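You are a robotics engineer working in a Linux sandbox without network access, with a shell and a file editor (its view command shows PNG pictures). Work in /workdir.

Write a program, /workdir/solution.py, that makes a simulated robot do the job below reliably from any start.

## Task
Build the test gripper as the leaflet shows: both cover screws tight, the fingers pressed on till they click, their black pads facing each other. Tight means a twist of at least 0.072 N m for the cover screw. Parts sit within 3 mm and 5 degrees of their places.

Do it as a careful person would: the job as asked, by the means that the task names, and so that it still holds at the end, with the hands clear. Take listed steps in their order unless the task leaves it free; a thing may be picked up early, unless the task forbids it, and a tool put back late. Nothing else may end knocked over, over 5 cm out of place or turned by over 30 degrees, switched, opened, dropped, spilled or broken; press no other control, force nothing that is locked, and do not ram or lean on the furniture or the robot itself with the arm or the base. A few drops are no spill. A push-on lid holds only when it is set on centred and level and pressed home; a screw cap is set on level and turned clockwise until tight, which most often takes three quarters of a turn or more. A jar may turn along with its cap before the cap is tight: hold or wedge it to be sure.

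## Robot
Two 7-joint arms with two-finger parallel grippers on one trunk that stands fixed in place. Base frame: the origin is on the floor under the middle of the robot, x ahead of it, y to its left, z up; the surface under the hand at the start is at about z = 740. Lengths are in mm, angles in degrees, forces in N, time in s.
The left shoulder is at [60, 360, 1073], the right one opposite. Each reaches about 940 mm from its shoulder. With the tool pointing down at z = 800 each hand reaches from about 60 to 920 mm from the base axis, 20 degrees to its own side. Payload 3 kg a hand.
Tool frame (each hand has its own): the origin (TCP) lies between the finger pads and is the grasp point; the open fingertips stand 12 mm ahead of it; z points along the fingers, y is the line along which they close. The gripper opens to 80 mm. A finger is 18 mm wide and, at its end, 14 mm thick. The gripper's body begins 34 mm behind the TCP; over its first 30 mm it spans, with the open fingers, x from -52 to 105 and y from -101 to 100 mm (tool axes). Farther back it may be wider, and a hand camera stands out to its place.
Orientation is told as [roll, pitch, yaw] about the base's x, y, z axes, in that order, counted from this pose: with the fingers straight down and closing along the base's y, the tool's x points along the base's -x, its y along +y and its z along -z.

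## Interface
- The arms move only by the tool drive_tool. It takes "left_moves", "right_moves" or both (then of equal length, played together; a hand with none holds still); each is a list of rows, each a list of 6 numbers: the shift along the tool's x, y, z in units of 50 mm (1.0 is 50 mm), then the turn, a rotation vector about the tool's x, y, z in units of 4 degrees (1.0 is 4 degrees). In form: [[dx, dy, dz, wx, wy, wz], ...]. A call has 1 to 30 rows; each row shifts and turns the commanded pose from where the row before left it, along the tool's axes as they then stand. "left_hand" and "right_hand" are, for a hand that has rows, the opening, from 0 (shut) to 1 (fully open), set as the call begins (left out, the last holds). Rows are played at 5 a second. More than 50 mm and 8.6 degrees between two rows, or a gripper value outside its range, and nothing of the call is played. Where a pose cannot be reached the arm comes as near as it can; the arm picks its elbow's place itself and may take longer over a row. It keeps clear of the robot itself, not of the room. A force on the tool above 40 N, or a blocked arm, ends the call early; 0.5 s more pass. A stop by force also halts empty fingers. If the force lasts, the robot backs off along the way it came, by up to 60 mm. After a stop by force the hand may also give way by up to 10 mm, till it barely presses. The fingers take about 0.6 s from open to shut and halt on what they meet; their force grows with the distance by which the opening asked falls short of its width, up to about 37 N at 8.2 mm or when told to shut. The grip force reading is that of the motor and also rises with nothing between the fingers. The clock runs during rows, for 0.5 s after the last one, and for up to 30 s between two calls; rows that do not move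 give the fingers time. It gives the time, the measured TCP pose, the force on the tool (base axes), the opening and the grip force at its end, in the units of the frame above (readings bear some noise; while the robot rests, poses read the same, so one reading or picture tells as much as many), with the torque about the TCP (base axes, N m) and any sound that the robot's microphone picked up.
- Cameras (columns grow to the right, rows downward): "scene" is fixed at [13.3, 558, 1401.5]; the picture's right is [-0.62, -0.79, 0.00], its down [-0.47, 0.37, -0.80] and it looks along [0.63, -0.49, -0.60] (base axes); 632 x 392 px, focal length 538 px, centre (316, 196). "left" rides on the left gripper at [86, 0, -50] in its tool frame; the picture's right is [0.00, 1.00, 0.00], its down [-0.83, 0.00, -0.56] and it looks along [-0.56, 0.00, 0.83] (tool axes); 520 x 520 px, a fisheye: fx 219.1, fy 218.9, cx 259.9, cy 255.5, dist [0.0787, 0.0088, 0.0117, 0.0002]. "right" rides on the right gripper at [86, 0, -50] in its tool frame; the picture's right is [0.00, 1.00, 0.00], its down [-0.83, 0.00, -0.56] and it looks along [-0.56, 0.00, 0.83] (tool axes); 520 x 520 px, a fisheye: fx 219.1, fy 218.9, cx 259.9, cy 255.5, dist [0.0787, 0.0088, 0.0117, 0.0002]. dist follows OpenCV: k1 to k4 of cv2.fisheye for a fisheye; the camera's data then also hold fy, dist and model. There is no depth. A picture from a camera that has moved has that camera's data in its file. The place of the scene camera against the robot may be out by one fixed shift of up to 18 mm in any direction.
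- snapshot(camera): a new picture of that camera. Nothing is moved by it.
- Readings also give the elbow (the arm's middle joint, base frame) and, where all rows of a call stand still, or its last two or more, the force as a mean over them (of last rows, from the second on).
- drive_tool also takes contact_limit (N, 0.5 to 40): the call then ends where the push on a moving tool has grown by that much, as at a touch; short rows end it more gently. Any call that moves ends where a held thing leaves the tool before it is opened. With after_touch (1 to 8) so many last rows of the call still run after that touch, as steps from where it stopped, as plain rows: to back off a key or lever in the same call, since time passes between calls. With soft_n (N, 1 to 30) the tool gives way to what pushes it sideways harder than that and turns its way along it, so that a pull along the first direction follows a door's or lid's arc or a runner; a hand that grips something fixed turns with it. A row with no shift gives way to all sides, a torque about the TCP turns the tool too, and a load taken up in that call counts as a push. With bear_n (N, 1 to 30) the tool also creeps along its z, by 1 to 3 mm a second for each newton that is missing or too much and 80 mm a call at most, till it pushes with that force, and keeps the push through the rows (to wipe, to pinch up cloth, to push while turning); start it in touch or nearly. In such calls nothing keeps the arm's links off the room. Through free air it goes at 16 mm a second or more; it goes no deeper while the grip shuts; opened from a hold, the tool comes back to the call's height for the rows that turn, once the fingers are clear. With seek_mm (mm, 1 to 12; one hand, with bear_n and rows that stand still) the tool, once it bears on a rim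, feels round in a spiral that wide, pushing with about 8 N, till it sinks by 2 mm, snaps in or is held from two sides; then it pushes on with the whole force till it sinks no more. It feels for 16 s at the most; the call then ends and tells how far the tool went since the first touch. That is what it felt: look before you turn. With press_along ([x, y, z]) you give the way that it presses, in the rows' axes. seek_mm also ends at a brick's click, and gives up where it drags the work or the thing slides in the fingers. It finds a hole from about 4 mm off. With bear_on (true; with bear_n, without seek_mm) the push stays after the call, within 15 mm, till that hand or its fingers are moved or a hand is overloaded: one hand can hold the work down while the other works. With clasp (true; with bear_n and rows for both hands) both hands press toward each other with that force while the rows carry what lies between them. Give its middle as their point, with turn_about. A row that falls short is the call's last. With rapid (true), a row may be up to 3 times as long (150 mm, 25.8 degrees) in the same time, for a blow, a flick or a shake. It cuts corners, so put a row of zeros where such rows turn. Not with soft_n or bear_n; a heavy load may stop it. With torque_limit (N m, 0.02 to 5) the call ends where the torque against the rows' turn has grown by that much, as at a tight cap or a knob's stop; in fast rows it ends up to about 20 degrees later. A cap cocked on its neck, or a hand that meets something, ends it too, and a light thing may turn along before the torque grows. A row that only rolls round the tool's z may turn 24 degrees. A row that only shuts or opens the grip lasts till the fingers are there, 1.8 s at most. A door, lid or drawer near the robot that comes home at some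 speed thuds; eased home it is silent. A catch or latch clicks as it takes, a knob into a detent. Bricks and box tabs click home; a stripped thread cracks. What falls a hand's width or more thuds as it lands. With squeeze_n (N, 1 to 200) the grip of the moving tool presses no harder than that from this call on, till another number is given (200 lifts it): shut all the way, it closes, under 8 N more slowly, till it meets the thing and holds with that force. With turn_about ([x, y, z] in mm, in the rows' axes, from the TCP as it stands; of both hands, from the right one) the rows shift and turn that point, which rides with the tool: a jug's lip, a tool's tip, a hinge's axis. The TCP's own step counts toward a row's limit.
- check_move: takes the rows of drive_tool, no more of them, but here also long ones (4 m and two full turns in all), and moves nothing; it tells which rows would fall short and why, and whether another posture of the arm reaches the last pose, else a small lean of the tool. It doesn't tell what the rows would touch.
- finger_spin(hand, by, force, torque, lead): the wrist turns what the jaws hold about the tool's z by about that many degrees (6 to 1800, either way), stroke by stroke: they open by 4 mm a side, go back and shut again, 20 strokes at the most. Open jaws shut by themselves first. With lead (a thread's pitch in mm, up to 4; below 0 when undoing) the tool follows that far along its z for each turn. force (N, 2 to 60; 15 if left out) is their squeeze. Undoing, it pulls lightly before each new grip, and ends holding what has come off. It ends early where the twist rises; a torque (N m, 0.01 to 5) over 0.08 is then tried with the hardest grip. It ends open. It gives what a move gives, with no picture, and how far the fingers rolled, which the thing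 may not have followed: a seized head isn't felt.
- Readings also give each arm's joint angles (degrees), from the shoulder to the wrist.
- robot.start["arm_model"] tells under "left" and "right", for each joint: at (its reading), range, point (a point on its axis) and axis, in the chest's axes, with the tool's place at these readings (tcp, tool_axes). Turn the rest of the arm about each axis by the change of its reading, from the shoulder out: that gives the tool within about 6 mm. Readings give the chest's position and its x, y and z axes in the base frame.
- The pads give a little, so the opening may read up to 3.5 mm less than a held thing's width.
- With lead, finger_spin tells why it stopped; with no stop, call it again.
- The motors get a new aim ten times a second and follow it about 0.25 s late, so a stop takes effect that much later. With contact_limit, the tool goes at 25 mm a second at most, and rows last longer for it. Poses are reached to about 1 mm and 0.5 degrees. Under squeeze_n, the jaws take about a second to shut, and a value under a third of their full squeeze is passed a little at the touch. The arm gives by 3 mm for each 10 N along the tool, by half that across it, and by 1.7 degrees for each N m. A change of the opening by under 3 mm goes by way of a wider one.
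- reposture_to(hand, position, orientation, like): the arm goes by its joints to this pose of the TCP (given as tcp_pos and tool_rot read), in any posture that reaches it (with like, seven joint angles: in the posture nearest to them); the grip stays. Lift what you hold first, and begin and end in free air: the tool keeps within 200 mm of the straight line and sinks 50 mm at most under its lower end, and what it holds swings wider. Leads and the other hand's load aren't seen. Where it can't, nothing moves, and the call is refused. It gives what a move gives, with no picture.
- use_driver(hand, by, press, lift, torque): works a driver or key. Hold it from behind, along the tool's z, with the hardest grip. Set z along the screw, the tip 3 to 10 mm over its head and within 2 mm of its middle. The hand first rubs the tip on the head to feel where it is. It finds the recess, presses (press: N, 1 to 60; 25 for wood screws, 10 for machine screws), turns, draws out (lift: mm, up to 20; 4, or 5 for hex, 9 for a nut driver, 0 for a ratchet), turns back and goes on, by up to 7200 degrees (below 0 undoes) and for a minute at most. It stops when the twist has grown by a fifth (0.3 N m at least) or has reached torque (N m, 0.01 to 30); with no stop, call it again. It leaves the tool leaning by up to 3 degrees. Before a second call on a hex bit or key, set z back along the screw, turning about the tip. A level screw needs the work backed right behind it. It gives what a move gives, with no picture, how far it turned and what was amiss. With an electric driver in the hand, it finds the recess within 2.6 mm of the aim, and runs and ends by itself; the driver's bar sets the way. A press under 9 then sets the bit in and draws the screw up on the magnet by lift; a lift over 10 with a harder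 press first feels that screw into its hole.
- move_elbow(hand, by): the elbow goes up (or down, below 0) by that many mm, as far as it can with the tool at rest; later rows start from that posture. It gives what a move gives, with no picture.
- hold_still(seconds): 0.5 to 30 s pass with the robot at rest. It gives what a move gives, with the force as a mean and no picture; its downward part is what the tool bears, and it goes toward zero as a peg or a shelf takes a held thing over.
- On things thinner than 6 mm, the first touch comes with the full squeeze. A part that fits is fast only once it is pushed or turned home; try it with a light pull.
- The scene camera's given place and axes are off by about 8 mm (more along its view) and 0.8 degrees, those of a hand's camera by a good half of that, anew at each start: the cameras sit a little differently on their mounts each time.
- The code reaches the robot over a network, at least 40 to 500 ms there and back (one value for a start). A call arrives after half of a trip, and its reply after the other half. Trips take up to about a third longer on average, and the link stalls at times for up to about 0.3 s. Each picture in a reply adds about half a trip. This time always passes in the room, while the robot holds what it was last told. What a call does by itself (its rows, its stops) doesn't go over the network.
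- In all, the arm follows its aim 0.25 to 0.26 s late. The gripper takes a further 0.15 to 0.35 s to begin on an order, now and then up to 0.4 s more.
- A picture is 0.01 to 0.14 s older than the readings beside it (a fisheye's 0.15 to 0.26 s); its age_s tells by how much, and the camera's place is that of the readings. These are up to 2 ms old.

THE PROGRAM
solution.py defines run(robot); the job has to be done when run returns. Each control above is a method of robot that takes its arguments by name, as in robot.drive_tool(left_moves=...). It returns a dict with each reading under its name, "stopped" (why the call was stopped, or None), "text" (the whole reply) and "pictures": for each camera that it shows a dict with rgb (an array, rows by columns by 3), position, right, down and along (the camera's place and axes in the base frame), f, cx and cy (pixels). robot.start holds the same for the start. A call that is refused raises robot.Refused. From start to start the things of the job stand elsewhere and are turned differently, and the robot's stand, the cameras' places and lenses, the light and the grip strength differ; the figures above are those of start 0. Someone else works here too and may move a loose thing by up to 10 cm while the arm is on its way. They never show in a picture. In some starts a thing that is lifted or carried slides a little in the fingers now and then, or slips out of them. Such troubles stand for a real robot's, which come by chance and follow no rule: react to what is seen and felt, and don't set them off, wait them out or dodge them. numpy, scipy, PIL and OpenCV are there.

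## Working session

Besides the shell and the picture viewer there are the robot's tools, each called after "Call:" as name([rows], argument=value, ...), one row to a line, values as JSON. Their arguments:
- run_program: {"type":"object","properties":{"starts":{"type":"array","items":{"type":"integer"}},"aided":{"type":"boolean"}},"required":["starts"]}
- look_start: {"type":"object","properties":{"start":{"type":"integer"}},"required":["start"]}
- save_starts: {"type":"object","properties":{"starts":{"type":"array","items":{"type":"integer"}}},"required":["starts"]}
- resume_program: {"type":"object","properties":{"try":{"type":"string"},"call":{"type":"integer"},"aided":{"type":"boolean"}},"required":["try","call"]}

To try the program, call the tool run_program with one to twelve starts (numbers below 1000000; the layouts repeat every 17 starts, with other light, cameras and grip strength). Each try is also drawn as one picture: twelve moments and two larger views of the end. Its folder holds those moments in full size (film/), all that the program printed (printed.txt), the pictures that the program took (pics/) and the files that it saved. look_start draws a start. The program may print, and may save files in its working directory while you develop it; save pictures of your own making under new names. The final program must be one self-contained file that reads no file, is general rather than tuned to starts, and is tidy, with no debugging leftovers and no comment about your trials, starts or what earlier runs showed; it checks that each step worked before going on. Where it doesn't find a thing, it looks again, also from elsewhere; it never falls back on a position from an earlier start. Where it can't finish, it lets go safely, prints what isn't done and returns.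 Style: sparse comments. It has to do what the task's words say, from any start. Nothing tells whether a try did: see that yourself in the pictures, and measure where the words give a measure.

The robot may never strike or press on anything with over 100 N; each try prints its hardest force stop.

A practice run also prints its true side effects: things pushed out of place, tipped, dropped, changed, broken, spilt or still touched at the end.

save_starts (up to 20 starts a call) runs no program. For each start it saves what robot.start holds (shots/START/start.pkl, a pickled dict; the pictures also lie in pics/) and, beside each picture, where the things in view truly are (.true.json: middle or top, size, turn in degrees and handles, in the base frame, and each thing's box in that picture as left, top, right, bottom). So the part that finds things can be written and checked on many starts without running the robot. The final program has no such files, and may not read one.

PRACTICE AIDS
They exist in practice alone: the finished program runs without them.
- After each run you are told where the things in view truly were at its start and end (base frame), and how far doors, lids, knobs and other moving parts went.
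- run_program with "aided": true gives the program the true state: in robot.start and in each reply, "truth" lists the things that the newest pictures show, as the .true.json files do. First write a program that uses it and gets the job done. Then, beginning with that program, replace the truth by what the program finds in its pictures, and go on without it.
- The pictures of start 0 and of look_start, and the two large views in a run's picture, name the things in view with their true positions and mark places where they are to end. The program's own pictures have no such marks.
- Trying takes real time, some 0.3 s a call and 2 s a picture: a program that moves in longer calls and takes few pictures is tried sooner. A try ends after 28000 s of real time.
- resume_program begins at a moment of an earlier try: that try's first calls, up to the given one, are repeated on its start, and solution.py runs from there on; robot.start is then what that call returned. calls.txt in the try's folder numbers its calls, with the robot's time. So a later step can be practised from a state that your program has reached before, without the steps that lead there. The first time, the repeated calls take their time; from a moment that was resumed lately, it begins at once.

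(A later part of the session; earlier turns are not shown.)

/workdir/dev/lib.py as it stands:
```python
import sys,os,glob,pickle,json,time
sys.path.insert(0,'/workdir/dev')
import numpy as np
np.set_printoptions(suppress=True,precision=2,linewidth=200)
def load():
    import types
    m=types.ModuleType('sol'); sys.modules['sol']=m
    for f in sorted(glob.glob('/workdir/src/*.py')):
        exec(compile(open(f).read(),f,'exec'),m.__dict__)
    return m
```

```bash
cd /workdir; cat src/d_arm.py src/g_grips.py; cat dev/tools.py | head -100
```

```text
# ---------------------------------------------------------------- the arms

EMPTY = 1.5


def tool_axes(yaw, lean=Z):
    """Tool axes for a heading, leaning so that the wrist lies along lean from the fingers."""
    return swing(Z, lean) @ turn(Z, yaw) @ DOWN


def yaw_and_lean(R):
    lean = -R[:, 2]
    return heading(-(swing(lean, Z) @ R)[:, 0]), lean


def rotations(axis, angles):
    K = np.cross(np.eye(3), axis)
    return np.eye(3) + np.sin(angles)[:, None, None] * K + (1 - np.cos(angles))[:, None, None] * (K @ K)


class Kinematics:
    def __init__(self, model, chest):
        self.at, self.limits = np.radians(model['at']), np.radians(model['range'])
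        self.points, self.axes = carry(chest, model['point']), unit(np.array(model['axis']) @ chest[:3, :3].T)
        self.tool = chest @ pose(model['tcp'], np.array(model['tool_axes']).T)
        self.shoulder = self.points[0]
        self.side = np.sign(self.axes[6, 2])

    def forward(self, q):
        R, p = np.tile(np.eye(3), (len(q), 1, 1)), np.zeros((len(q), 3))
        points, axes = [], []
        for i in range(7):
            points.append(R @ self.points[i] + p)
            axes.append(R @ self.axes[i])
            R = R @ rotations(self.axes[i], q[:, i] - self.at[i])
            p = points[-1] - R @ self.points[i]
        return R @ self.tool[:3, 3] + p, R @ self.tool[:3, :3], np.stack(points, 1), np.stack(axes, 1)

    def wrist(self, T):
        """The tool's yaw, counted the way round that the last joint can get there."""
        bearing = heading(T[:3, 3] - self.shoulder)
        middle = bearing + self.side * np.degrees(self.limits[6].mean())
        return middle + (yaw_and_lean(T[:3, :3])[0] - middle + 180) % 360 - 180

    def solve(self, poses):
        """Elbow-up joint angles for the poses, and the degrees that they leave to the nearest limit."""
        poses = np.asarray(poses)
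        bearing = np.radians([heading(T[:3, 3] - self.shoulder) for T in poses])
        q = np.tile(np.radians([0, 30, 0, 100, 0, 50, 0.0]), (len(poses), 1))
        q[:, 0] = -self.side * bearing
        q[:, 6] = self.side * (np.radians([self.wrist(T) for T in poses]) - bearing)
        for k in range(24):
            p, R, points, axes = self.forward(q)
            error = np.c_[(poses[:, :3, 3] - p) / 300, rotvec(poses[:, :3, :3] @ R.transpose(0, 2, 1))]
            J = np.concatenate([np.cross(axes, p[:, None] - points) / 300, axes], 2)
            solver = J @ np.linalg.inv(J.transpose(0, 2, 1) @ J + 2e-3 * np.eye(6))
            pull = -0.4 * q * np.eye(7)[2] * (k < 16)
            step = pull + (solver @ (error - (pull[:, None] @ J)[:, 0])[..., None])[..., 0]
            step /= np.maximum(1, np.abs(step).max(1, keepdims=True) / 0.35)
            q = np.clip(q + step, *self.limits.T)
        spare = np.degrees(np.minimum(q - self.limits[:, 0], self.limits[:, 1] - q))
        spare[:, 3] = np.minimum(spare[:, 3], np.degrees(q[:, 3]) - 27)
        return q, np.where(np.linalg.norm(error, axis=1) < 0.01, spare.min(1), -99), points


def line(A, B, step, degrees):
    distance, arc = apart(A, B)
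    n = max(1, int(np.ceil(max(distance / step, arc / degrees))))
    way = rotvec(A[:3, :3].T @ B[:3, :3])
    return [pose(A[:3, 3] + (B[:3, 3] - A[:3, 3]) * s, A[:3, :3] @ Rotation.from_rotvec(way * s).as_matrix())
            for s in np.arange(1, n + 1) / n]


def rows_through(poses):
    steps = [inverse(A) @ B for A, B in zip(poses, poses[1:])]
    return [np.r_[D[:3, 3] / 50, np.degrees(rotvec(D[:3, :3])) / 4].tolist() for D in steps]


class Arm:
    def __init__(self, rig, name):
        self.rig, self.name = rig, name
        start = rig.state
        self.model = Kinematics(start['arm_model'][name], pose(start['chest position'], np.array(start['chest axes']).T))
        self.aim = self.pose
        self.held, self.taken_from = None, None

    def read(self, key):
        return np.array(self.rig.state[f'{self.name}_{key}'], float)

    @property
    def pose(self):
        return pose(self.read('tcp_pos'), Rotation.from_euler('xyz', self.read('tool_rot'), degrees=True).as_matrix() @ DOWN)

    @property
    def gap(self):
        return float(self.read('finger_gap'))

    @property
    def load(self):
        """Where the thing is that it holds."""
        return self.pose @ self.held.T

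    def check_grip(self):
        if self.gap < EMPTY:
            raise Trouble(f'the {self.held.kind} has slipped out')

    def bringing(self, T):
        """The tool pose that puts the held thing at T."""
        return T @ inverse(self.held.T)

    def strain(self, poses):
        """How hard the poses are to take: nought if with ease, endless if not at all."""
        spare = self.model.solve(poses)[1]
        return np.where(spare > 3, np.maximum(25 - spare, 0) / 4, np.inf)

    def play(self, path, gap=None, **options):
        """Drives through the poses; tells whether it got to the last one."""
        if gap is not None:
            options[f'{self.name}_hand'] = float(np.clip(gap / 80, 0, 1))
        for first in range(0, len(path), 30):
            part = path[first:first + 30]
            reply = self.rig.call('drive_tool', **{f'{self.name}_moves': rows_through([self.aim] + part)}, **options)
            distance, arc = apart(self.pose, part[-1])
            astray = distance > 3 or arc > 1.5
            self.aim = self.pose if astray or reply['stopped'] else part[-1]
            if reply['stopped'] or astray and 'out of reach' in reply['text']:
                return False
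        return True

    def move(self, T, step=30.0, degrees=8.0, rest=0, **options):
        return self.play(line(self.aim, T, step, degrees) + [T] * rest, **options)

    def shift(self, d, **options):
        return self.move(shifted(self.aim, d), **options)

    def wait(self, rows=1, **options):
        return self.play([self.aim] * rows, **options)

    def feel(self, reach, force):
        """Presses down and feels round for a hole."""
        self.rig.call('drive_tool', **{f'{self.name}_moves': [[0.0] * 6] * 3}, bear_n=force, seek_mm=reach,
                      press_along=(-self.aim[2, :3]).tolist())
        self.aim = self.pose

    def settle(self, T, within=0.3, tries=5):
        """Brings the measured pose onto T, as the joints stick a little."""
        for attempt in range(tries):
            now = self.pose
            off = np.linalg.norm((now[:3, 3] - T[:3, 3]) * (1, 1, 0.5))
            if off < within * (1 + attempt / 4) and apart(now, T)[1] < 0.3:
                break
            self.aim = now if attempt or apart(now, self.aim)[0] < 0.8 else pose((now + self.aim)[:3, 3] / 2, self.aim[:3, :3])
            self.move(T, step=3.0, degrees=1.0)

    def sweep(self, A, B, step=45.0):
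        """Poses from A to B that turn the wrist the way round that it can go."""
        yaws = [self.model.wrist(T) for T in (A, B)]
        leans = [-T[:3, 2] for T in (A, B)]
        arc = np.hypot(yaws[1] - yaws[0], angle(*leans))
        n = max(1, int(np.ceil(max(apart(A, B)[0] / step, arc / 7.5))))
        return [pose(A[:3, 3] * (1 - s) + B[:3, 3] * s,
                     tool_axes(yaws[0] * (1 - s) + yaws[1] * s, unit(leans[0] * (1 - s) + leans[1] * s)))
                for s in np.arange(1, n + 1) / n]


class Rig:
    """The robot with its last readings and its cameras."""

    def __init__(self, robot):
        self.robot, self.state, self.snaps = robot, robot.start, 0
        self.arms = {name: Arm(self, name) for name in HANDS}
        self.cameras = {}
        for name, picture in robot.start['pictures'].items():
            axes = Rotation.from_matrix(np.stack([picture[k] for k in ('right', 'down', 'along')], 1)).as_matrix()
            carrier = self.arms[name].pose if name in HANDS else np.eye(4)
            self.cameras[name] = Camera(name, inverse(carrier) @ pose(picture['position'], axes))

    def call(self, control, **arguments):
        try:
            self.state = getattr(self.robot, control)(**arguments)
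        except self.robot.Refused as refusal:
            raise Trouble(f'{control} was refused: {refusal}') from refusal
        self.snaps += any(line.startswith('heard') and 'snap' in line for line in self.state['text'].splitlines())
        return self.state

    def view(self, name, picture):
        return View(picture, self.cameras[name], {n: a.pose for n, a in self.arms.items()},
                    {n: a.gap for n, a in self.arms.items()})

    def look(self, *names):
        self.call('hold_still', seconds=0.5)
        return [self.view(name, self.robot.snapshot(camera=name)['pictures'][name]) for name in names]

    def watching(self, name, target, distance, yaw, elevation):
        """The tool pose from which its camera looks at the target, so many degrees below level."""
        mount = self.cameras[name].mount
        R = turn(Z, yaw) @ turn(Y, elevation - 90 + angle(mount[:3, 2], Z)) @ DOWN
        return pose(target - R @ (distance * mount[:3, 2] + mount[:3, 3]), R)


# ---------------------------------------------------------------- choosing a grip

# Where a part can be held: the point between the pads, how near the fingertips that lies, the part's width there,
# the headings that the jaws can take about its z, and how much the hold is to be avoided.
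Hold = namedtuple('Hold', 'point depth width headings price')
SQUARE, CROSSWISE, ROUND = (0, 180), (90, 270), range(0, 360, 15)
HOLDS = {
    'body': [Hold((x, 0, z), 0, 54, SQUARE, abs(x) / 6 + price) for x in (0, -14, 14) for z, price in ((-12, 0), (-4, 4))],
    'cover': [Hold((x, 0, 3), 10, 54, SQUARE, abs(x) / 6) for x in (0, -20, 20)],
    'screwdriver': [Hold((0, 0, 140), 2.5, 32, SQUARE, 0)],
    'finger': [Hold((3, 0, 42), 3, 19, SQUARE, 0), Hold((5, 0, 54), 3, 19, SQUARE, 1.5),
               Hold((0, 0, 20), 5, 22.4, SQUARE, 5), Hold((0, 0, 20), 5, 19, CROSSWISE, 5)],
    'pinion': [Hold((0, 0, 5.5), 8.5, 21, ROUND, 0)],
    'rack': [Hold((0, 0, 26), 4, 14, SQUARE, 0), Hold((0, 0, 26), 4, 10, CROSSWISE, 4),
             Hold((0, 0, 5.5), 8.5, 42, SQUARE, 9), Hold((28, 15.5, 5.5), 8.5, 11, SQUARE, 9)],
    'screw': [Hold((0, 0, 16), 8.5, 9, ROUND, 0)],
}

# T is the tool's pose in the part's frame.
Grip = namedtuple('Grip', 'T width price')
Plan = namedtuple('Plan', 'price arm grip opening goal')


def side_grip(height, depth, width, yaw=0, pitch=90, price=0.0):
    return Grip(pose((0, 0, height), turn(Z, yaw) @ turn(Y, pitch) @ turn(Z, 180) @ DOWN) @ pose((0, 0, -depth)), width, price)


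def top_grip(point, width, yaw=0):
    return Grip(pose(point, turn(Z, yaw) @ DOWN), width, 0)


# What lies flat is picked up from the side and held upright for the other hand, which takes it from above.
SIDE_GRIPS = {'screwdriver': [side_grip(140, 2.5, 32)],
              'screw': [side_grip(-0.5, 10 + k / 3, 4.6, pitch=81.5, price=k) for k in range(4)],
              'finger': [side_grip(11, 4, width, yaw) for yaw, width in ((0, 22.4), (90, 19), (180, 22.4), (270, 19))]}
TOP_GRIPS = {'screwdriver': [top_grip((0, 0, 174), 33)],
             'screw': [top_grip((0, 0, 24.5), 9)],
             'finger': [top_grip((4, 0, 51), 19, yaw) for yaw in SQUARE]}


@functools.cache
def grips_of(name):
    return [Grip(pose(hold.point, turn(Z, yaw) @ turn(Y, pitch) @ DOWN) @ pose((aside, 0, -max(hold.depth, depth))),
                 hold.width, hold.price + price)
            for hold in HOLDS[name] for yaw in hold.headings for pitch in range(-180, 180, 10)
            for aside, depth, price in ((0, 0, 0), (-4.5, 5, 2), (4.5, 5, 2), (-6, 9.3, 4), (6, 9.3, 4))]


def twins(name, T):
    """The poses in which a part at T would look and work the same."""
    spins = KINDS[name].spins
    flips = [pose(), pose((0, 0, 11), turn(Y, 180))] if name == 'pinion' else [pose()]
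    return [T @ flip @ pose(R=turn(Z, 360 * k / spins)) for flip in flips for k in range(spins)]


def leaning(upward):
    return np.degrees(np.arccos(np.clip(-upward, -1, 1)))


def crowding(bench, T, gap, parts):
    """The price of having the hand at T, so wide open; endless where it would touch something."""
    pieces = hand_parts(None, gap)
    if bench.off_ground(T, pieces[:2]) < 1.6 or bench.off_ground(T, pieces[2:]) < 5:
        return np.inf
    room = min(bench.off_parts(T, pieces[:2], parts, 10), bench.off_parts(T, pieces[2:], parts, 12) - 2,
               bench.off_leaflet(T, pieces) - 10)
    return (10 - room) / 2 if room > 1 else np.inf


def approach(bench, part, grip):
    """The price of taking the part by the grip, and how wide to open for it."""
    T, others = part.T @ grip.T, [p for p in bench.parts if p is not part]
    jaws_and_palm = hand_parts(None, grip.width + 1)
    if bench.off_parts(T, jaws_and_palm[:2], [part], 1) < 0 or bench.off_parts(T, jaws_and_palm[2:], [part], 4) < 3:
        return np.inf, None
    return min((crowding(bench, T, gap, others) + price, gap)
               for gap, price in ((min(grip.width + 16, 80), 0), (grip.width + 6, 2)))


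def choose(bench, arms, part, goals, steepest, grips=None):
    """The best plan for taking the part to one of the goals, which come with their prices; None if there is none."""
    if not goals:
        return None
    grips, others = grips or grips_of(part.kind), [p for p in bench.parts if p is not part]
    ends, fingers = np.array([T for _, T in goals]), np.array([grip.T[:3, 2] for grip in grips])
    start_lean, end_lean = leaning(fingers @ part.T[2, :3]), leaning(fingers @ ends[:, 2, :3].T)
    prices = (np.array([grip.price for grip in grips]) + start_lean / 10)[:, None] + end_lean / 6 + [p for p, _ in goals]
    prices[(start_lean > 55)[:, None] | (end_lean > steepest)] = np.inf

    @functools.cache
    def leaving(flat, width):
        return crowding(bench, np.reshape(flat, (4, 4)), width + 8, others)

    best, workable = Plan(np.inf, *[None] * 4), 0
    for k in np.argsort(prices.min(1))[:1200]:
        if prices[k].min() >= best.price or best.arm and workable > 24:
            break
        grip, start = grips[k], part.T @ grips[k].T
        taking, opening = approach(bench, part, grip)
        if prices[k].min() + taking >= best.price:
            continue
        able = [(arm, strain) for arm in arms if (strain := arm.strain([start, shifted(start, 90 * Z)]).max()) < np.inf]
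        workable += bool(able)
        options = {j: prices[k, j] + taking + leaving(tuple((ends[j] @ grip.T).round(3).flat), grip.width)
                   for j in np.argsort(prices[k])[:100] if able and prices[k, j] + taking < best.price}
        options = [(price, ends[j]) for j, price in options.items() if price < best.price]
        for arm, strain in able if options else ():
            for (price, end), late in zip(options, arm.strain([end @ grip.T for _, end in options])):
                price += (max(strain, late) + apart(arm.aim, start)[0] / 400
                          + abs(arm.model.wrist(start) - arm.model.wrist(end @ grip.T)) / 300)
                if price < best.price:
                    best = Plan(price, arm, grip, opening, end)
    return best if best.arm else None


def destination(bench, arm, goals):
    """The best of the goals for what the arm holds already; None if there is none."""
    if not goals:
        return None
    ends = [arm.bringing(T) for _, T in goals]
    prices = [price + strain + crowding(bench, end, arm.gap + 9, bench.parts)
              for (price, _), end, strain in zip(goals, ends, arm.strain(ends))]
    return goals[np.argmin(prices)][1] if min(prices) < np.inf else None


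def clearings(bench, arms, part, corners):
    """Spots on the board with room for a footprint with those corners, and their prices, best first."""
    taken = [carry(p.T, p.shape.skin) for p in bench.parts if p is not part] + [carry(bench.board.T, FITTED.skin)]
    for other in bench.loose('cover') + bench.loose('screwdriver'):
        if other is not part:
            across = np.linspace(-1, 1, 9)[:, None] * unit(other.T[:3, 1] * (1, 1, 0))
            taken.append(carry(other.T, HOLDS[other.kind][0].point) + 75 * across)
    points, sides = np.vstack([thinned(P, 150) for P in taken])[:, :2], ConvexHull(corners[:, :2]).equations
    half = np.abs(corners @ bench.board.T[:3, :3]).max(0)
    cells = carry(bench.board.T, grid(310 - half[0], 162 - half[1], 7).reshape(-1, 3))
    room = np.array([((points - cell[:2]) @ sides[:, :2].T + sides[:, 2]).max(1).min() for cell in cells])
    stretch = np.max([np.linalg.norm((cells[:, None] + corners - arm.model.shoulder)[..., :2], axis=2).max(1)
                      for arm in arms], 0)
    prices = 150 / np.clip(room, 1, 70) + (np.maximum(np.abs(stretch - 620) - 40, 0) / 35) ** 2
    spots = []
    for k in np.argsort(prices):
        if room[k] > 8 and len(spots) < 3 and all(np.linalg.norm(cells[k] - spot) > 45 for _, spot in spots):
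            spots.append((prices[k], cells[k]))
    return spots


def way_off(bench, part):
    """Where the work can be slid so as to leave the part most room; None if it cannot be."""
    body, loose = bench.built[0], [p for p in bench.parts if p not in bench.built]
    allowed = min(bench.off_parts(pose(), [body], loose), 6) - 1
    ways = [d for d in ring(60, 0, n=16) if (bench.ground(carry(body.T, BODY.corners * (0.8, 1, 1)) + d) == bench.level).all()
            and all(bench.off_parts(pose(s * d), [body], loose) > allowed for s in (0.25, 0.5, 0.75, 1))]
    return shifted(body.T, max(ways, key=lambda d: bench.off_parts(pose(d), [body], [part], 99))) if ways else None


def standing(shape, spot, R):
    """The pose in which a shape, so turned, just touches the ground at the spot."""
    return pose(spot - (R @ shape.middle) * (1, 1, 0) - (shape.corners @ R[2]).min() * Z, R)
from lib import *
sol=load(); globals().update({k:v for k,v in sol.__dict__.items() if not k.startswith("__")})
def overlay(pairs,name,n=4,size=380,others=(),dots=True,pad=8):
    ims=[]
    for v,t in pairs:
        sh,uv,nn=outline(v,t,others); c=v.project(carry(t.place(v),t.shape.middle)); h=(np.abs(uv-c).max() if len(uv) else 60)+pad; s=size/2/h
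        m=cv2.warpAffine(v.rgb,np.array([[s,0,size/2-s*c[0]],[0,s,size/2-s*c[1]]]),(size,size),flags=cv2.INTER_CUBIC)
        m=(255*(m/255.)**0.7).astype(np.uint8)
        if dots:
            for p in (uv-c)*s+size/2: cv2.circle(m,(int(p[0]*16),int(p[1]*16)),12,(0,255,255),-1,cv2.LINE_AA,4)
        ims.append(m[::-1,::-1])
    tile(ims,name,n)
def tile(ims,name,n):
    ims=list(ims); n=min(n,len(ims))
    while len(ims)%n: ims.append(ims[0]*0)
    cv2.imwrite(name,np.vstack([np.hstack(ims[k:k+n]) for k in range(0,len(ims),n)])[:,:,::-1])
def ortho(v,T,w,h,res,grid=10):
    u=(np.arange(int(w/res))-(w/res-1)/2)*res; y=(np.arange(int(h/res))-(h/res-1)/2)*res
    P=T[:3,3]+u[None,:,None]*T[:3,0]-y[:,None,None]*T[:3,1]
    uv=v.project(P).astype(np.float32); m=cv2.remap(v.rgb,uv,None,cv2.INTER_CUBIC); m=(255*(m/255.)**0.7).astype(np.uint8)
    H,W=m.shape[:2]
    if grid:
        for k in range(-40,41):
            for j in range(-40,41): cv2.circle(m,(int(W/2+k*grid/res),int(H/2+j*grid/res)),1,(255,0,0) if k*j else (0,0,255),-1)
    return m
def ps(T): return '%s yaw %.1f tilt %.1f'%(T[:3,3].round(2),heading(T[:3,0]),min(angle(T[:3,2],Z),angle(T[:3,2],-Z)))
def pack(v): return dict(pic=dict(rgb=v.rgb,f=v.focal[0],fy=v.focal[1],cx=v.centre[0],cy=v.centre[1],dist=v.fisheye,model='fisheye' if v.fisheye is not None else None),cam=(v.camera.name,v.camera.mount,v.camera.error.copy()),tools=v.tools,gaps=v.gaps)
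def unpack(ds,cams=None):
    cams={} if cams is None else cams; out=[]
    for d in ds:
        n,m,e=d['cam']; c=cams.setdefault(n,Camera(n,m)); c.error=e; out.append(View(d['pic'],c,d['tools'],d['gaps']))
    return out
def odd(state): return [l for l in state['text'].split('\n') if not any(l.startswith(p) for p in ('left_','right_','chest','clock','truth','left joints','right joints'))]
def from_truth(t):
    c=np.array(t['centre']);R=turn(Z,t['yaw'])
    k,S,o={'gripper body':('body',BODY,[0,0,20.3]),'pinion':('pinion',PINION,[0,0,-5.5]),'red cover':('cover',COVER,[0,0,-3]),'jaw rack':('rack',RACK,[-19.5,0,-17]),'gripper finger':('finger',FINGER,[-1.25,0,-33]),'cover screw':('screw',SCREW,[0,0,-9])}.get(t['name'],(None,)*3)
    return k and Thing(k,S,pose(c+R@o,R))
class Counted:
    def __init__(s,robot,n=0): s.r=robot; s.n=n; s.start=robot.start; s.Refused=robot.Refused
    def __getattr__(s,k):
        f=getattr(s.r,k)
        def g(**a):
            s.n+=1; return f(**a)
        return g
class _P(pickle.Pickler):
    def persistent_id(s,o):
        if isinstance(o,Counted): return 'robot'
        if isinstance(o,Shape):
            for k,v in sol.__dict__.items():
                if v is o: return k
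    def reducer_override(s,o):
        if isinstance(o,View): o.slopes=None; o.maps={}
        return NotImplemented
def keep(name,obj,n=None):
    with open(name+'.pkl','wb') as f: _P(f).dump(obj)
    if n is not None: print('CHECKPOINT',name,'call',n)
def restore(path,robot=None):
    class U(pickle.Unpickler):
        def persistent_load(s,k): return robot if k=='robot' else getattr(sol,k)
    return U(open(path,'rb')).load()
Bench.lost=frozenset()
def edge_report(pairs,span=2.5,least=20,others=lambda v:()):
    S=pairs[0][1].shape; acc={}
    for v,tt in pairs:
        sh=outline(v,tt,others(v))[0]; o=constraints(v,tt,others(v),span)
        if o is None: continue
        P,m,w=o; T=inverse(v.pose)@tt.place(v); C=carry(T,P); r=(C*m).sum(1); mo=m@T[:3,:3]
        for i,k in enumerate(sh):
            tg=S.tangents[k]; tg=tg*np.sign(tg[np.abs(tg).argmax()]); foot=S.points[k]-tg*(S.points[k]@tg)
            acc.setdefault((tuple(tg.round(2)+0.),tuple(foot.round(1)+0.)),[]).append(np.r_[mo[i],r[i],w[i]])
    for key in sorted(acc):
        a=np.array(acc[key])
        if len(a)<least: continue
        w=a[:,4].copy();d=np.zeros(3)
        for _ in range(8):
            ww=w/(1+((a[:,:3]@d+a[:,3])/.3)**2); d=-np.linalg.solve(a[:,:3].T@(a[:,:3]*ww[:,None])+np.eye(3)*.5,a[:,:3].T@(a[:,3]*ww))
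        print('  dir',np.array(key[0]),'at',np.array(key[1]),'d',d,'n',len(a),'w %.2f'%(ww.mean()))
def start_views(i):
    st=pickle.load(open(f'/workdir/shots/{i}/start.pkl','rb'))
    class Rb: start=st
    rig=Rig(Rb); return rig,{c:rig.view(c,p) for c,p in st['pictures'].items()}
def start_truth(i):
    th={}
    for f in glob.glob(f'/workdir/shots/{i}/pics/*.true.json'):
        for t in json.load(open(f))['things']: th[(t['name'],tuple(t['centre']))]=t
    return list(th.values())
def data(i): return restore(glob.glob(f'/workdir/runs/02[23]_start{i}/data.pkl')[0])
KIND={'gripper body':'body','pinion':'pinion','red cover':'cover','jaw rack':'rack','gripper finger':'finger','cover screw':'screw','kit screwdriver':'driver','gripper kit board':'board','leaflet':'leaflet'}
Camera.grey=np.full(3,130.)
def tuned(i):
    d=data(i); b,errs,greys=restore(f'/tmp/bench{i}.pkl')
    for v,e,g in zip(d['start'],errs,greys): v.camera.error=e; v.camera.grey=g
    return d,b
_data=data
def data(i):
    d=_data(i)
    for v in d['start']+d['survey']+[v for c in d['close'] for v in c[2]]:
        v.hands=[p for n in HANDS for p in hand_parts(n,v.gaps[n],BROW if n==v.camera.name else PALM)]
    return d
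```

Call:
run_program(starts=[1,20,21,22,26,30,31], aided=true)

```text
start 1: the program ran to its end; ended at 1886 s after 870 calls; force stops 0; side effects: none; picture: runs/028_start1/film.png
truly, at the start (base frame, mm): gripper body middle [595.0, -126.0, 776.0], turned -89.0 degrees; pinion middle [522.0, -39.0, 755.0], turned 32.0 degrees; red cover middle [649.0, -325.0, 761.0], turned -89.0 degrees; jaw rack middle [461.0, 164.0, 767.0], turned 31.0 degrees; jaw rack middle [442.0, -138.0, 767.0], turned 21.0 degrees; gripper finger middle [612.0, 54.0, 783.0], turned 160.0 degrees; cover screw middle [722.0, -229.0, 743.0], turned 60.0 degrees; gripper finger middle [723.0, 2.0, 773.0], turned -80.0 degrees; cover screw middle [688.0, -87.0, 759.0], turned 125.0 degrees; kit screwdriver middle [479.0, -299.0, 765.0], turned -89.0 degrees; gripper kit board middle [550.0, -127.0, 749.0], turned -89.0 degrees
truly, at the end (base frame, mm): gripper body middle [464.0, 36.0, 776.0], turned -148.0 degrees; red cover middle [464.0, 36.0, 799.0], turned -148.0 degrees; jaw rack middle [477.0, 45.0, 801.0], turned -148.0 degrees; gripper finger middle [492.0, 54.0, 836.0], turned -148.0 degrees; cover screw middle [416.0, 5.0, 797.0], turned 7.0 degrees; gripper finger middle [437.0, 19.0, 836.0], turned 32.0 degrees; kit screwdriver middle [480.0, -301.0, 758.0], turned -90.0 degrees
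done 15

start 20: the program ran to its end; ended at 1386 s after 716 calls; force stops 0; side effects: none; picture: runs/028_start20/film.png
truly, at the start (base frame, mm): gripper body middle [581.0, -82.0, 776.0], turned -179.0 degrees; pinion middle [417.0, -7.0, 755.0], turned 103.0 degrees; red cover middle [627.0, -304.0, 761.0], turned -90.0 degrees; jaw rack middle [674.0, 124.0, 767.0], turned 103.0 degrees; jaw rack middle [743.0, -36.0, 757.0], turned 72.0 degrees; gripper finger middle [380.0, 81.0, 783.0], turned 12.0 degrees; cover screw middle [384.0, -16.0, 759.0], turned 46.0 degrees; gripper finger middle [438.0, 194.0, 783.0], turned -129.0 degrees; cover screw middle [413.0, -87.0, 759.0], turned -17.0 degrees; kit screwdriver middle [457.0, -274.0, 765.0], turned -90.0 degrees; gripper kit board middle [531.0, -104.0, 749.0], turned -90.0 degrees
truly, at the end (base frame, mm): gripper body middle [557.0, 0.0, 776.0], turned 179.0 degrees; red cover middle [557.0, 1.0, 799.0], turned -1.0 degrees; jaw rack middle [572.0, 1.0, 801.0], turned 179.0 degrees; gripper finger middle [523.0, 1.0, 836.0], turned -1.0 degrees; cover screw middle [614.0, 0.0, 797.0], turned 13.0 degrees; gripper finger middle [590.0, 1.0, 836.0], turned 179.0 degrees; cover screw middle [500.0, 1.0, 797.0], turned -56.0 degrees; kit screwdriver middle [457.0, -275.0, 765.0], turned -91.0 degrees
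done 15

start 21: the program ran to its end; ended at 1685 s after 807 calls; force stops 0; side effects: grip driver is still touched; picture: runs/028_start21/film.png
truly, at the start (base frame, mm): gripper body middle [756.0, -113.0, 776.0], turned -90.0 degrees; pinion middle [686.0, -21.0, 755.0], turned -105.0 degrees; red cover middle [808.0, -312.0, 761.0], turned -90.0 degrees; jaw rack middle [650.0, -115.0, 767.0], turned -42.0 degrees; jaw rack middle [765.0, 2.0, 767.0], turned 105.0 degrees; gripper finger middle [863.0, 45.0, 783.0], turned 0.0 degrees; cover screw middle [794.0, -206.0, 759.0], turned 95.0 degrees; gripper finger middle [559.0, 38.0, 783.0], turned -37.0 degrees; cover screw middle [830.0, -86.0, 759.0], turned -71.0 degrees; kit screwdriver middle [637.0, -284.0, 765.0], turned -90.0 degrees; gripper kit board middle [711.0, -113.0, 749.0], turned -90.0 degrees
truly, at the end (base frame, mm): gripper body middle [615.0, 111.0, 776.0], turned -77.0 degrees; red cover middle [615.0, 112.0, 799.0], turned -77.0 degrees; jaw rack middle [611.0, 127.0, 801.0], turned -77.0 degrees; jaw rack middle [618.0, 96.0, 801.0], turned 104.0 degrees; gripper finger middle [863.0, 45.0, 783.0], turned 0.0 degrees; cover screw middle [602.0, 167.0, 797.0], turned 53.0 degrees; gripper finger middle [559.0, 38.0, 783.0], turned -37.0 degrees; cover screw middle [628.0, 56.0, 797.0], turned 151.0 degrees; kit screwdriver middle [520.0, -65.0, 941.0], turned -91.0 degrees; gripper kit board middle [711.0, -113.0, 749.0], turned -90.0 degrees
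ABORTED by watchdog

start 22: the program ran to its end; ended at 1365 s after 709 calls; force stops 0; side effects: none; picture: runs/028_start22/film.png
truly, at the start (base frame, mm): gripper body middle [644.0, -150.0, 776.0], turned -22.0 degrees; pinion middle [527.0, 116.0, 755.0], turned -10.0 degrees; red cover middle [675.0, -304.0, 761.0], turned -91.0 degrees; jaw rack middle [530.0, -25.0, 767.0], turned 30.0 degrees; jaw rack middle [684.0, 182.0, 767.0], turned -33.0 degrees; gripper finger middle [457.0, 18.0, 783.0], turned -127.0 degrees; gripper finger middle [578.0, 256.0, 773.0], turned 137.0 degrees; cover screw middle [740.0, -95.0, 759.0], turned 150.0 degrees; kit screwdriver middle [505.0, -272.0, 765.0], turned -91.0 degrees; gripper kit board middle [582.0, -103.0, 749.0], turned -91.0 degrees; leaflet middle [947.0, -116.0, 873.0], turned -99.0 degrees
truly, at the end (base frame, mm): gripper body middle [622.0, 22.0, 776.0], turned -60.0 degrees; red cover middle [622.0, 22.0, 799.0], turned -60.0 degrees; jaw rack middle [615.0, 35.0, 801.0], turned -60.0 degrees; gripper finger middle [606.0, 51.0, 836.0], turned -61.0 degrees; cover screw middle [594.0, 71.0, 797.0], turned -22.0 degrees; gripper finger middle [639.0, -8.0, 836.0], turned 120.0 degrees; cover screw middle [650.0, -28.0, 797.0], turned 112.0 degrees; kit screwdriver middle [508.0, -277.0, 765.0], turned -91.0 degrees
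done 15

start 26: the program ran to its end; ended at 1352 s after 669 calls; force stops 0; side effects: none; picture: runs/028_start26/film.png
truly, at the start (base frame, mm): gripper body middle [631.0, -73.0, 776.0], turned 66.0 degrees; pinion middle [387.0, 117.0, 755.0], turned 132.0 degrees; red cover middle [583.0, -248.0, 761.0], turned -89.0 degrees; jaw rack middle [396.0, -7.0, 767.0], turned -135.0 degrees; jaw rack middle [584.0, 78.0, 767.0], turned 138.0 degrees; gripper finger middle [511.0, 300.0, 773.0], turned 132.0 degrees; gripper finger middle [577.0, 310.0, 751.0], turned 60.0 degrees; cover screw middle [364.0, -82.0, 759.0], turned 148.0 degrees; kit screwdriver middle [413.0, -220.0, 765.0], turned -89.0 degrees; gripper kit board middle [486.0, -49.0, 749.0], turned -89.0 degrees
truly, at the end (base frame, mm): gripper body middle [519.0, -64.0, 776.0], turned 36.0 degrees; red cover middle [520.0, -64.0, 799.0], turned -144.0 degrees; gripper finger middle [547.0, -44.0, 836.0], turned -144.0 degrees; cover screw middle [473.0, -97.0, 797.0], turned 40.0 degrees; gripper finger middle [492.0, -84.0, 836.0], turned 36.0 degrees; kit screwdriver middle [412.0, -221.0, 765.0], turned -90.0 degrees
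done 15

start 30: the program ran to its end; ended at 1823 s after 913 calls; force stops 0; side effects: none; picture: runs/028_start30/film.png
truly, at the start (base frame, mm): gripper body middle [675.0, -1.0, 772.0], turned 104.0 degrees; pinion middle [655.0, 256.0, 750.0], turned 90.0 degrees; red cover middle [589.0, -222.0, 761.0], turned -89.0 degrees; jaw rack middle [365.0, -13.0, 767.0], turned -87.0 degrees; jaw rack middle [523.0, 95.0, 767.0], turned -86.0 degrees; gripper finger middle [596.0, 334.0, 751.0], turned -12.0 degrees; cover screw middle [556.0, 27.0, 759.0], turned 10.0 degrees; gripper finger middle [374.0, 93.0, 783.0], turned 32.0 degrees; cover screw middle [505.0, -81.0, 759.0], turned 21.0 degrees; kit screwdriver middle [418.0, -195.0, 765.0], turned -89.0 degrees; leaflet middle [859.0, 37.0, 873.0], turned -85.0 degrees; gripper kit board middle [490.0, -23.0, 749.0], turned -89.0 degrees
truly, at the end (base frame, mm): gripper body middle [395.0, 205.0, 776.0], turned 148.0 degrees; red cover middle [395.0, 205.0, 799.0], turned -32.0 degrees; jaw rack middle [382.0, 213.0, 801.0], turned -32.0 degrees; gripper finger middle [424.0, 187.0, 836.0], turned 148.0 degrees; cover screw middle [443.0, 174.0, 797.0], turned -34.0 degrees; gripper finger middle [367.0, 223.0, 836.0], turned -32.0 degrees; cover screw middle [347.0, 235.0, 797.0], turned -24.0 degrees; kit screwdriver middle [420.0, -192.0, 765.0], turned -90.0 degrees
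done 15

start 31: the program ran to its end; ended at 2301 s after 998 calls; force stops 0; side effects: grip finger1 is still touched; picture: runs/028_start31/film.png
truly, at the start (base frame, mm): gripper body middle [754.0, -136.0, 774.0], turned 158.0 degrees; pinion middle [509.0, 244.0, 750.0], turned -146.0 degrees; red cover middle [690.0, -277.0, 761.0], turned -91.0 degrees; jaw rack middle [656.0, 160.0, 767.0], turned -17.0 degrees; jaw rack middle [468.0, 20.0, 767.0], turned 81.0 degrees; gripper finger middle [526.0, 54.0, 783.0], turned 115.0 degrees; gripper finger middle [541.0, 159.0, 783.0], turned 167.0 degrees; cover screw middle [723.0, -6.0, 759.0], turned -33.0 degrees; kit screwdriver middle [521.0, -246.0, 765.0], turned -91.0 degrees; gripper kit board middle [597.0, -76.0, 749.0], turned -91.0 degrees
truly, at the end (base frame, mm): gripper body middle [496.0, -65.0, 776.0], turned -178.0 degrees; red cover middle [496.0, -65.0, 799.0], turned -178.0 degrees; jaw rack middle [491.0, -66.0, 801.0], turned 2.0 degrees; gripper finger middle [530.0, -64.0, 836.0], turned -178.0 degrees; cover screw middle [553.0, -64.0, 797.0], turned -142.0 degrees; gripper finger middle [463.0, -66.0, 856.0], turned 2.0 degrees; gripper kit board middle [597.0, -76.0, 749.0], turned -91.0 degrees; kit screwdriver middle [515.0, -247.0, 762.0], turned -94.0 degrees
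ABORTED by watchdog
```

```bash
cd /workdir; for s in 1 20 21 22 26 30 31; do echo "== $s"; grep -E "TROUBLE|PRINT|NO KEY|hook|turned'|end cpu|hand over|make room" runs/028_start$s/log.txt | cut -c1-170; done
```

```text
== 1
 392  687   hand over from right
 443  778   hand over from right
 479  899     ['stopped', 'text', 'clock', 'chest position', 'chest axes', 'turned', 'truth', 'pictures'] None
 545 1164     hand over from left
 548 1173     TROUBLE in hand_over the left arm did not get there: stopped in row 13 (left hand): the held thing left the tool; the commanded pose is now the measured one
 548 1173 PRINT the left arm did not get there: stopped in row 13 (left hand): the held thing left the tool; the commanded pose is now the measured one; trying again
 582 1236   hand over from right
 671 1537   hand over from left
 870 1886 end cpu 74 wall 3023
== 20
 317  481 TROUBLE in mount the screw does not sit in its place
 317  481 PRINT the screw does not sit in its place; trying again
 400  612   hand over from right
 441  731     ['stopped', 'text', 'clock', 'chest position', 'chest axes', 'turned', 'truth', 'pictures'] None
 548 1127   hand over from left
 716 1386 end cpu 67 wall 2263
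== 21
  86  148   TROUBLE in pick the pinion is not where it was
  86  148 PRINT the pinion is not where it was; trying again
 139  222 TROUBLE in mount the pinion does not sit in its place
 139  222 PRINT the pinion does not sit in its place; trying again
 183  300   TROUBLE in insert the right arm did not get there: stopped in row 3 (right hand): the held thing left the tool; the commanded pose is now the measured one
 183  300 PRINT the right arm did not get there: stopped in row 3 (right hand): the held thing left the tool; the commanded pose is now the measured one; trying again
 285  461   TROUBLE in insert the right arm did not get there: stopped in row 8 (right hand): the held thing left the tool; the commanded pose is now the measured one
 285  461 PRINT the right arm did not get there: stopped in row 8 (right hand): the held thing left the tool; the commanded pose is now the measured one; trying again
 530  882   hand over from right
 570 1000     ['stopped', 'text', 'clock', 'chest position', 'chest axes', 'turned', 'truth', 'pictures'] None
 657 1375     hand over from left
 661 1389     TROUBLE in hand_over the right arm did not get there: stopped in row 20 (right hand): the arm was blocked (forearm on something outside); the commanded pose
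 661 1389 PRINT the right arm did not get there: stopped in row 20 (right hand): the arm was blocked (forearm on something outside); the commanded pose is now the measure
 664 1395     hand over from left
 666 1401     TROUBLE in hand_over the right arm did not get there: stopped in row 21 (right hand): the arm was blocked; the commanded pose is now the measured one
 666 1401   PRINT the right arm did not get there: stopped in row 21 (right hand): the arm was blocked; the commanded pose is now the measured one
 669 1407     hand over from left
 694 1443     TROUBLE in set_down the right arm did not get there: stopped in row 20 (right hand): the held thing left the tool; the commanded pose is now the measured on
 694 1443   PRINT the right arm did not get there: stopped in row 20 (right hand): the held thing left the tool; the commanded pose is now the measured one
 727 1498   hand over from right
 803 1671   hand over from left
 806 1684   TROUBLE in hand_over the right arm did not get there: stopped in row 17 (right hand): the arm was blocked (forearm on something outside); the commanded pose i
 806 1684 PRINT the right arm did not get there: stopped in row 17 (right hand): the arm was blocked (forearm on something outside); the commanded pose is now the measure
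== 22
 379  552   hand over from right
 415  657     ['stopped', 'text', 'clock', 'chest position', 'chest axes', 'turned', 'truth', 'pictures'] None
 538 1104   hand over from left
 709 1365 end cpu 68 wall 2315
== 26
 375  591   hand over from right
 412  698     ['stopped', 'text', 'clock', 'chest position', 'chest axes', 'turned', 'truth', 'pictures'] None
 516 1092   hand over from left
 613 1245   hand over from left
 669 1352 end cpu 66 wall 2284
== 30
 363  572   hand over from right
 365  576   TROUBLE in hand_over the right arm did not get there: stopped in row 14 (right hand): the held thing left the tool; the commanded pose is now the measured one
 365  576 PRINT the right arm did not get there: stopped in row 14 (right hand): the held thing left the tool; the commanded pose is now the measured one; trying again
 396  630   hand over from right
 398  632   TROUBLE in hand_over the right arm did not get there: stopped in row 1 (right hand): the held thing left the tool; the commanded pose is now the measured one
 398  632 PRINT the right arm did not get there: stopped in row 1 (right hand): the held thing left the tool; the commanded pose is now the measured one; trying again
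 431  682   hand over from right
 469  793     ['stopped', 'text', 'clock', 'chest position', 'chest axes', 'turned', 'truth', 'pictures'] the bit has found no recess
 500  933     hand over from left
 529  973     hand over from right
 667 1396     hand over from left
 696 1437     hand over from right
 747 1543   hand over from left
 855 1717   hand over from left
 913 1823 end cpu 86 wall 3205
== 31
 364  679   hand over from right
 402  804     ['stopped', 'text', 'clock', 'chest position', 'chest axes', 'turned', 'truth', 'pictures'] None
 423  900     hand over from left
 452  952     hand over from right
 558 1336     hand over from left
 586 1389     hand over from right
 612 1435   TROUBLE in drive the left arm did not get there: stopped in row 8 (left hand): the held thing left the tool; the commanded pose is now the measured one
 612 1435 PRINT the left arm did not get there: stopped in row 8 (left hand): the held thing left the tool; the commanded pose is now the measured one; trying again
 642 1515   hand over from right
 702 1654   hand over from left
 705 1668   TROUBLE in hand_over the right arm did not get there: stopped in row 16 (right hand): the arm was blocked; the commanded pose is now the measured one
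 705 1668 PRINT the right arm did not get there: stopped in row 16 (right hand): the arm was blocked; the commanded pose is now the measured one; trying again
 709 1680     hand over from left
 828 1934   TROUBLE in insert the finger does not go in
 828 1934 PRINT the finger does not go in; trying again
 900 2093   TROUBLE in insert the finger does not go in
 900 2093 PRINT the finger does not go in; trying again
 935 2161   TROUBLE in insert the left arm did not get there: stopped in row 16 (left hand): the held thing left the tool; the commanded pose is now the measured one
 935 2161 PRINT the left arm did not get there: stopped in row 16 (left hand): the held thing left the tool; the commanded pose is now the measured one; trying again
 974 2236   hand over from left
```

```bash
cd /workdir; sed -n '/===== 9/,$p' runs/028_start21/log.txt | cut -c1-260 | tail -n 75
```

```text
 743 1516     ! drive_ ['hardest press of base, trunk or arm so far: 35 N'] [519.9 -63.4 984.2] F [-0.1  0.2 -1. ]
 744 1517     ! hold_s ['hardest press of base, trunk or arm so far: 35 N'] [520.8 -63.7 984.2] F [ 0.1  0.1 -1.3]
 746 1517     hold screwdriver 0.51 moved [-0.2  0.   0.2] [-0.1 -0.2 -0.1] gap 31.6 origin [139.2  -0.9   4.9] err [-0.   3.2  2. ] 
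 747 1521     ! drive_ ['hardest press of base, trunk or arm so far: 35 N'] [ 522.6  -60.2 1020. ] F [ 0.6  0.3 -0.1]
 748 1522     ! drive_ ['hardest press of base, trunk or arm so far: 35 N'] [ 521.4  -59.8 1019. ] F [-0.3  0.1  1. ]
 749 1523     ! drive_ ['hardest press of base, trunk or arm so far: 35 N'] [ 520.2  -60.4 1018.7] F [ 0.3 -1.3  0.1]
 750 1524     ! drive_ ['hardest press of base, trunk or arm so far: 35 N'] [ 520.3  -60.4 1018.8] F [ 0.3  0.7 -0.7]
 751 1524     ! drive_ ['hardest press of base, trunk or arm so far: 35 N'] [ 520.5  -59.1 1019.9] F [-0.2 -0.3 -0.6]
 752 1525     ! drive_ ['hardest press of base, trunk or arm so far: 35 N'] [ 520.2  -60.4 1018.7] F [0.8 0.  0.3]
 752 1525     hover 0.19 [-370.1   58.2 -861.3] off [ 0.2  0.3 -0.3]
 753 1527       ! drive_ ['hardest press of base, trunk or arm so far: 35 N'] [ 520.4  -60.5 1018.5] F [ 0.8  0.6 -0.3]
 753 1527     grasped left 33.2
 754 1528     ! drive_ ['hardest press of base, trunk or arm so far: 35 N'] [521.1 -63.  983.8] F [-0.5 -0.1 -0.4]
 755 1530     ! drive_ ['hardest press of base, trunk or arm so far: 35 N'] [ 520.6 -138.8  983.3] F [-0.3  0.2  0.2]
 756 1535     ! drive_ ['hardest press of base, trunk or arm so far: 35 N'] [ 402.1 -450.7 1036.5] F [-0.6  0.6  0.5]
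 756 1535   drive
 757 1539     ! drive_ ['hardest press of base, trunk or arm so far: 35 N'] [ 591.8 -133.3 1008.8] F [ 0.1 -0.3 -0.5]
 758 1542     ! drive_ ['hardest press of base, trunk or arm so far: 35 N'] [ 600.4  166.2 1008.8] F [-0.6  0.5  0.2]
 759 1543     ! hold_s ['hardest press of base, trunk or arm so far: 35 N'] [ 591.8 -133.3 1008.9] F [-1.   0.1  0.1]
 761 1543     hold screwdriver 0.68 moved [-0.1 -0.   0.4] [0.3 0.1 0.1] gap 32.4 origin [  0.3  -1.  174.1] err [-3.4  0.4  0.7] 
 761 1543     track 0.67 moved [0.5 0.5] 0.0 [613.88 111.59 796.04] yaw 103.4 tilt 0.0
 762 1546     ! drive_ ['hardest press of base, trunk or arm so far: 35 N'] [600.9 167.4 988.8] F [-0.3 -0.1 -0.6]
 763 1547     ! drive_ ['hardest press of base, trunk or arm so far: 35 N'] [601.4 168.4 989.7] F [ 0.1 -0.1  0.6]
 764 1548     ! drive_ ['hardest press of base, trunk or arm so far: 35 N'] [600.1 167.9 989.5] F [-0.1  0.2 -1. ]
 765 1548     ! drive_ ['hardest press of base, trunk or arm so far: 35 N'] [601.6 168.5 989.1] F [0.4 0.1 0. ]
 766 1549     ! drive_ ['hardest press of base, trunk or arm so far: 35 N'] [601.  167.3 990.1] F [ 0.1 -0.6  0.2]
 767 1550     ! drive_ ['hardest press of base, trunk or arm so far: 35 N'] [600.5 168.8 988.7] F [ 0.2 -0.3  0.5]
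 767 1550     screws ['err [-1.   0.1  5. ] true yaw 150 tilt 0', 'err [-1.3  0.   3. ] true yaw 166 tilt 0']
 768 1608     ! use_dr ['hardest press of base, trunk or arm so far: 35 N', 'turned: 739.0'] [598.2 167.2 984.2] F [ 1.3  0.1 -0.4]
 769 1609     ! drive_ ['hardest press of base, trunk or arm so far: 35 N'] [ 598.3  167.7 1003.4] F [-0.3  0.9 -1.2]
 770 1610     ! drive_ ['hardest press of base, trunk or arm so far: 35 N'] [ 591.7 -133.3 1008.9] F [ 0.4 -0.2  0.2]
 771 1611     ! drive_ ['hardest press of base, trunk or arm so far: 35 N'] [ 598.4  167.7 1005.2] F [-0.6 -0.8 -0.7]
 772 1618     ! drive_ ['hardest press of base, trunk or arm so far: 35 N'] [ 601.6  167.4 1009.3] F [-0.3 -0.8 -1.1]
 773 1619     ! hold_s ['hardest press of base, trunk or arm so far: 35 N'] [ 591.7 -133.1 1008.3] F [ 0.5 -0.3 -0.6]
 775 1619     hold screwdriver 0.65 moved [0.5 0.  0.1] [-0.3  1.6  0.1] gap 31.8 origin [  5.5  -0.1 174.1] err [-4.3  0.4  1.1] 
 775 1619     track 0.70 moved [ 0.1 -0.2] 0.1 [613.94 111.38 796.04] yaw 103.4 tilt 0.0
 776 1622     ! drive_ ['hardest press of base, trunk or arm so far: 35 N'] [607.2 166.7 988.6] F [-0.4  0.3 -1.4]
 777 1622     ! drive_ ['hardest press of base, trunk or arm so far: 35 N'] [607.1 166.8 988.8] F [-0.3  0.3 -1.8]
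 778 1623     ! drive_ ['hardest press of base, trunk or arm so far: 35 N'] [604.9 167.9 990.2] F [-0.7 -0.7 -2. ]
 779 1624     ! drive_ ['hardest press of base, trunk or arm so far: 35 N'] [607.4 165.6 989.9] F [ 0.5 -0.8 -1.4]
 780 1625     ! drive_ ['hardest press of base, trunk or arm so far: 35 N'] [605.3 167.2 989.2] F [-0.9 -0.1 -1.3]
 781 1625     ! drive_ ['hardest press of base, trunk or arm so far: 35 N'] [606.2 166.9 989.5] F [ 0.9 -0.3 -0.5]
 781 1625     screws ['err [-0.8 -0.1  5. ] true yaw 151 tilt 0', 'err [-1.3 -0.2  5. ] true yaw 166 tilt 0']
 782 1638     ! use_dr ['hardest press of base, trunk or arm so far: 35 N', 'turned: 85.0', 'stopped: the twist has grown'] [600.1 164.4 978.6] F [0.4 1.  1.1]
 783 1640     ! drive_ ['hardest press of base, trunk or arm so far: 35 N'] [599.7 165.5 998.5] F [ 0.6  0.1 -0.6]
 784 1641     ! drive_ ['hardest press of base, trunk or arm so far: 35 N'] [ 591.7 -133.1 1008.3] F [-0.3 -0.9  0. ]
 785 1642     ! drive_ ['hardest press of base, trunk or arm so far: 35 N'] [ 599.6  165.2 1006.2] F [-0.2 -0.1  0. ]
 786 1646     ! drive_ ['hardest press of base, trunk or arm so far: 35 N'] [ 605.6  167.2 1009.2] F [ 0.5 -0.4 -1.2]
 787 1647     ! hold_s ['hardest press of base, trunk or arm so far: 35 N'] [ 591.7 -133.1 1008.3] F [ 0.1 -0.3 -0.5]
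 789 1647     hold screwdriver 0.68 moved [-0.2  0.   0.1] [0.1 0.3 0.1] gap 31.8 origin [  6.2  -0.4 174.1] err [-4.   0.2  0.9] 
 789 1647     track 0.69 moved [-0.2  0.3] 0.2 [613.74 111.7  796.04] yaw 103.3 tilt 0.0
 790 1650     ! drive_ ['hardest press of base, trunk or arm so far: 35 N'] [607.2 167.4 989.4] F [-0.2  0.8 -0.8]
 791 1651     ! drive_ ['hardest press of base, trunk or arm so far: 35 N'] [605.8 167.4 990.3] F [ 0.2 -0.2 -1.1]
 792 1651     ! drive_ ['hardest press of base, trunk or arm so far: 35 N'] [606.2 168.1 989. ] F [ 0.   0.2 -2.5]
 793 1652     ! drive_ ['hardest press of base, trunk or arm so far: 35 N'] [608.2 167.1 989.5] F [-1.3  0.  -0.8]
 794 1653     ! drive_ ['hardest press of base, trunk or arm so far: 35 N'] [606.1 168.1 990.3] F [ 0.2 -0.1 -1. ]
 795 1654     ! drive_ ['hardest press of base, trunk or arm so far: 35 N'] [606.7 166.2 989. ] F [-0.4  0.  -1.1]
 795 1654     screws ['err [-1.2  0.2  5. ] true yaw 151 tilt 0', 'err [-1.3  0.2  5. ] true yaw 63 tilt 0']
 796 1665     ! use_dr ['hardest press of base, trunk or arm so far: 35 N', 'turned: 5.0', 'stopped: the twist has grown'] [602.4 165.9 978.6] F [ 0.   0.1 -0.8]
 797 1666     ! drive_ ['hardest press of base, trunk or arm so far: 35 N'] [602.9 165.6 998. ] F [-0.1  0.6 -0.1]
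 798 1667     ! drive_ ['hardest press of base, trunk or arm so far: 35 N'] [ 591.7 -133.1 1008.3] F [ 0.4 -0.4  0.4]
 799 1668     ! drive_ ['hardest press of base, trunk or arm so far: 35 N'] [ 601.9  166.1 1005.8] F [ 0.  -0.2 -0.3]
 800 1670     ! drive_ ['hardest press of base, trunk or arm so far: 35 N'] [ 606.5  167.8 1009.9] F [ 1.  0. -1.]
 801 1671     ! hold_s ['hardest press of base, trunk or arm so far: 35 N'] [ 591.7 -133.1 1008.3] F [-0.1  0.5  0.7]
 803 1671     hold screwdriver 0.68 moved [ 0.1  0.  -0.1] [ 0.  -0.   0.1] gap 31.8 origin [  6.3  -0.4 174.1] err [-4.2  0.8  0.9] 
 803 1671     track 0.69 moved [ 0.4 -0.1] 0.1 [614.12 111.6  796.04] yaw 103.3 tilt 0.0
 803 1671   driven [57. -0. -3.] err [-1.   0.1  5. ] true yaw 53 tilt 0
 803 1671   hand over from left
 804 1676     ! drive_ ['hardest press of base, trunk or arm so far: 35 N'] [ 400.2 -449.9 1039.4] F [-1.   0.   0.3]
 805 1679     ! drive_ ['hardest press of base, trunk or arm so far: 35 N'] [ 520.   -60.8 1019.1] F [-0.4  0.7 -0.7]
 806 1684     ! drive_ ['the right forearm leant on something, up to 28 N', 'hardest press of base, trunk or arm so far: 35 N', 'row 17 (right hand): the arm was blocked (forearm on something outside); the commanded pose is now the measured one'] [ 488.4 -220.
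 806 1684   TROUBLE in hand_over the right arm did not get there: stopped in row 17 (right hand): the arm was blocked (forearm on something outside); the commanded pose is now the measured one
 806 1684 PRINT the right arm did not get there: stopped in row 17 (right hand): the arm was blocked (forearm on something outside); the commanded pose is now the measured one; trying again
 806 1684   recover
 807 1685     aborted
```

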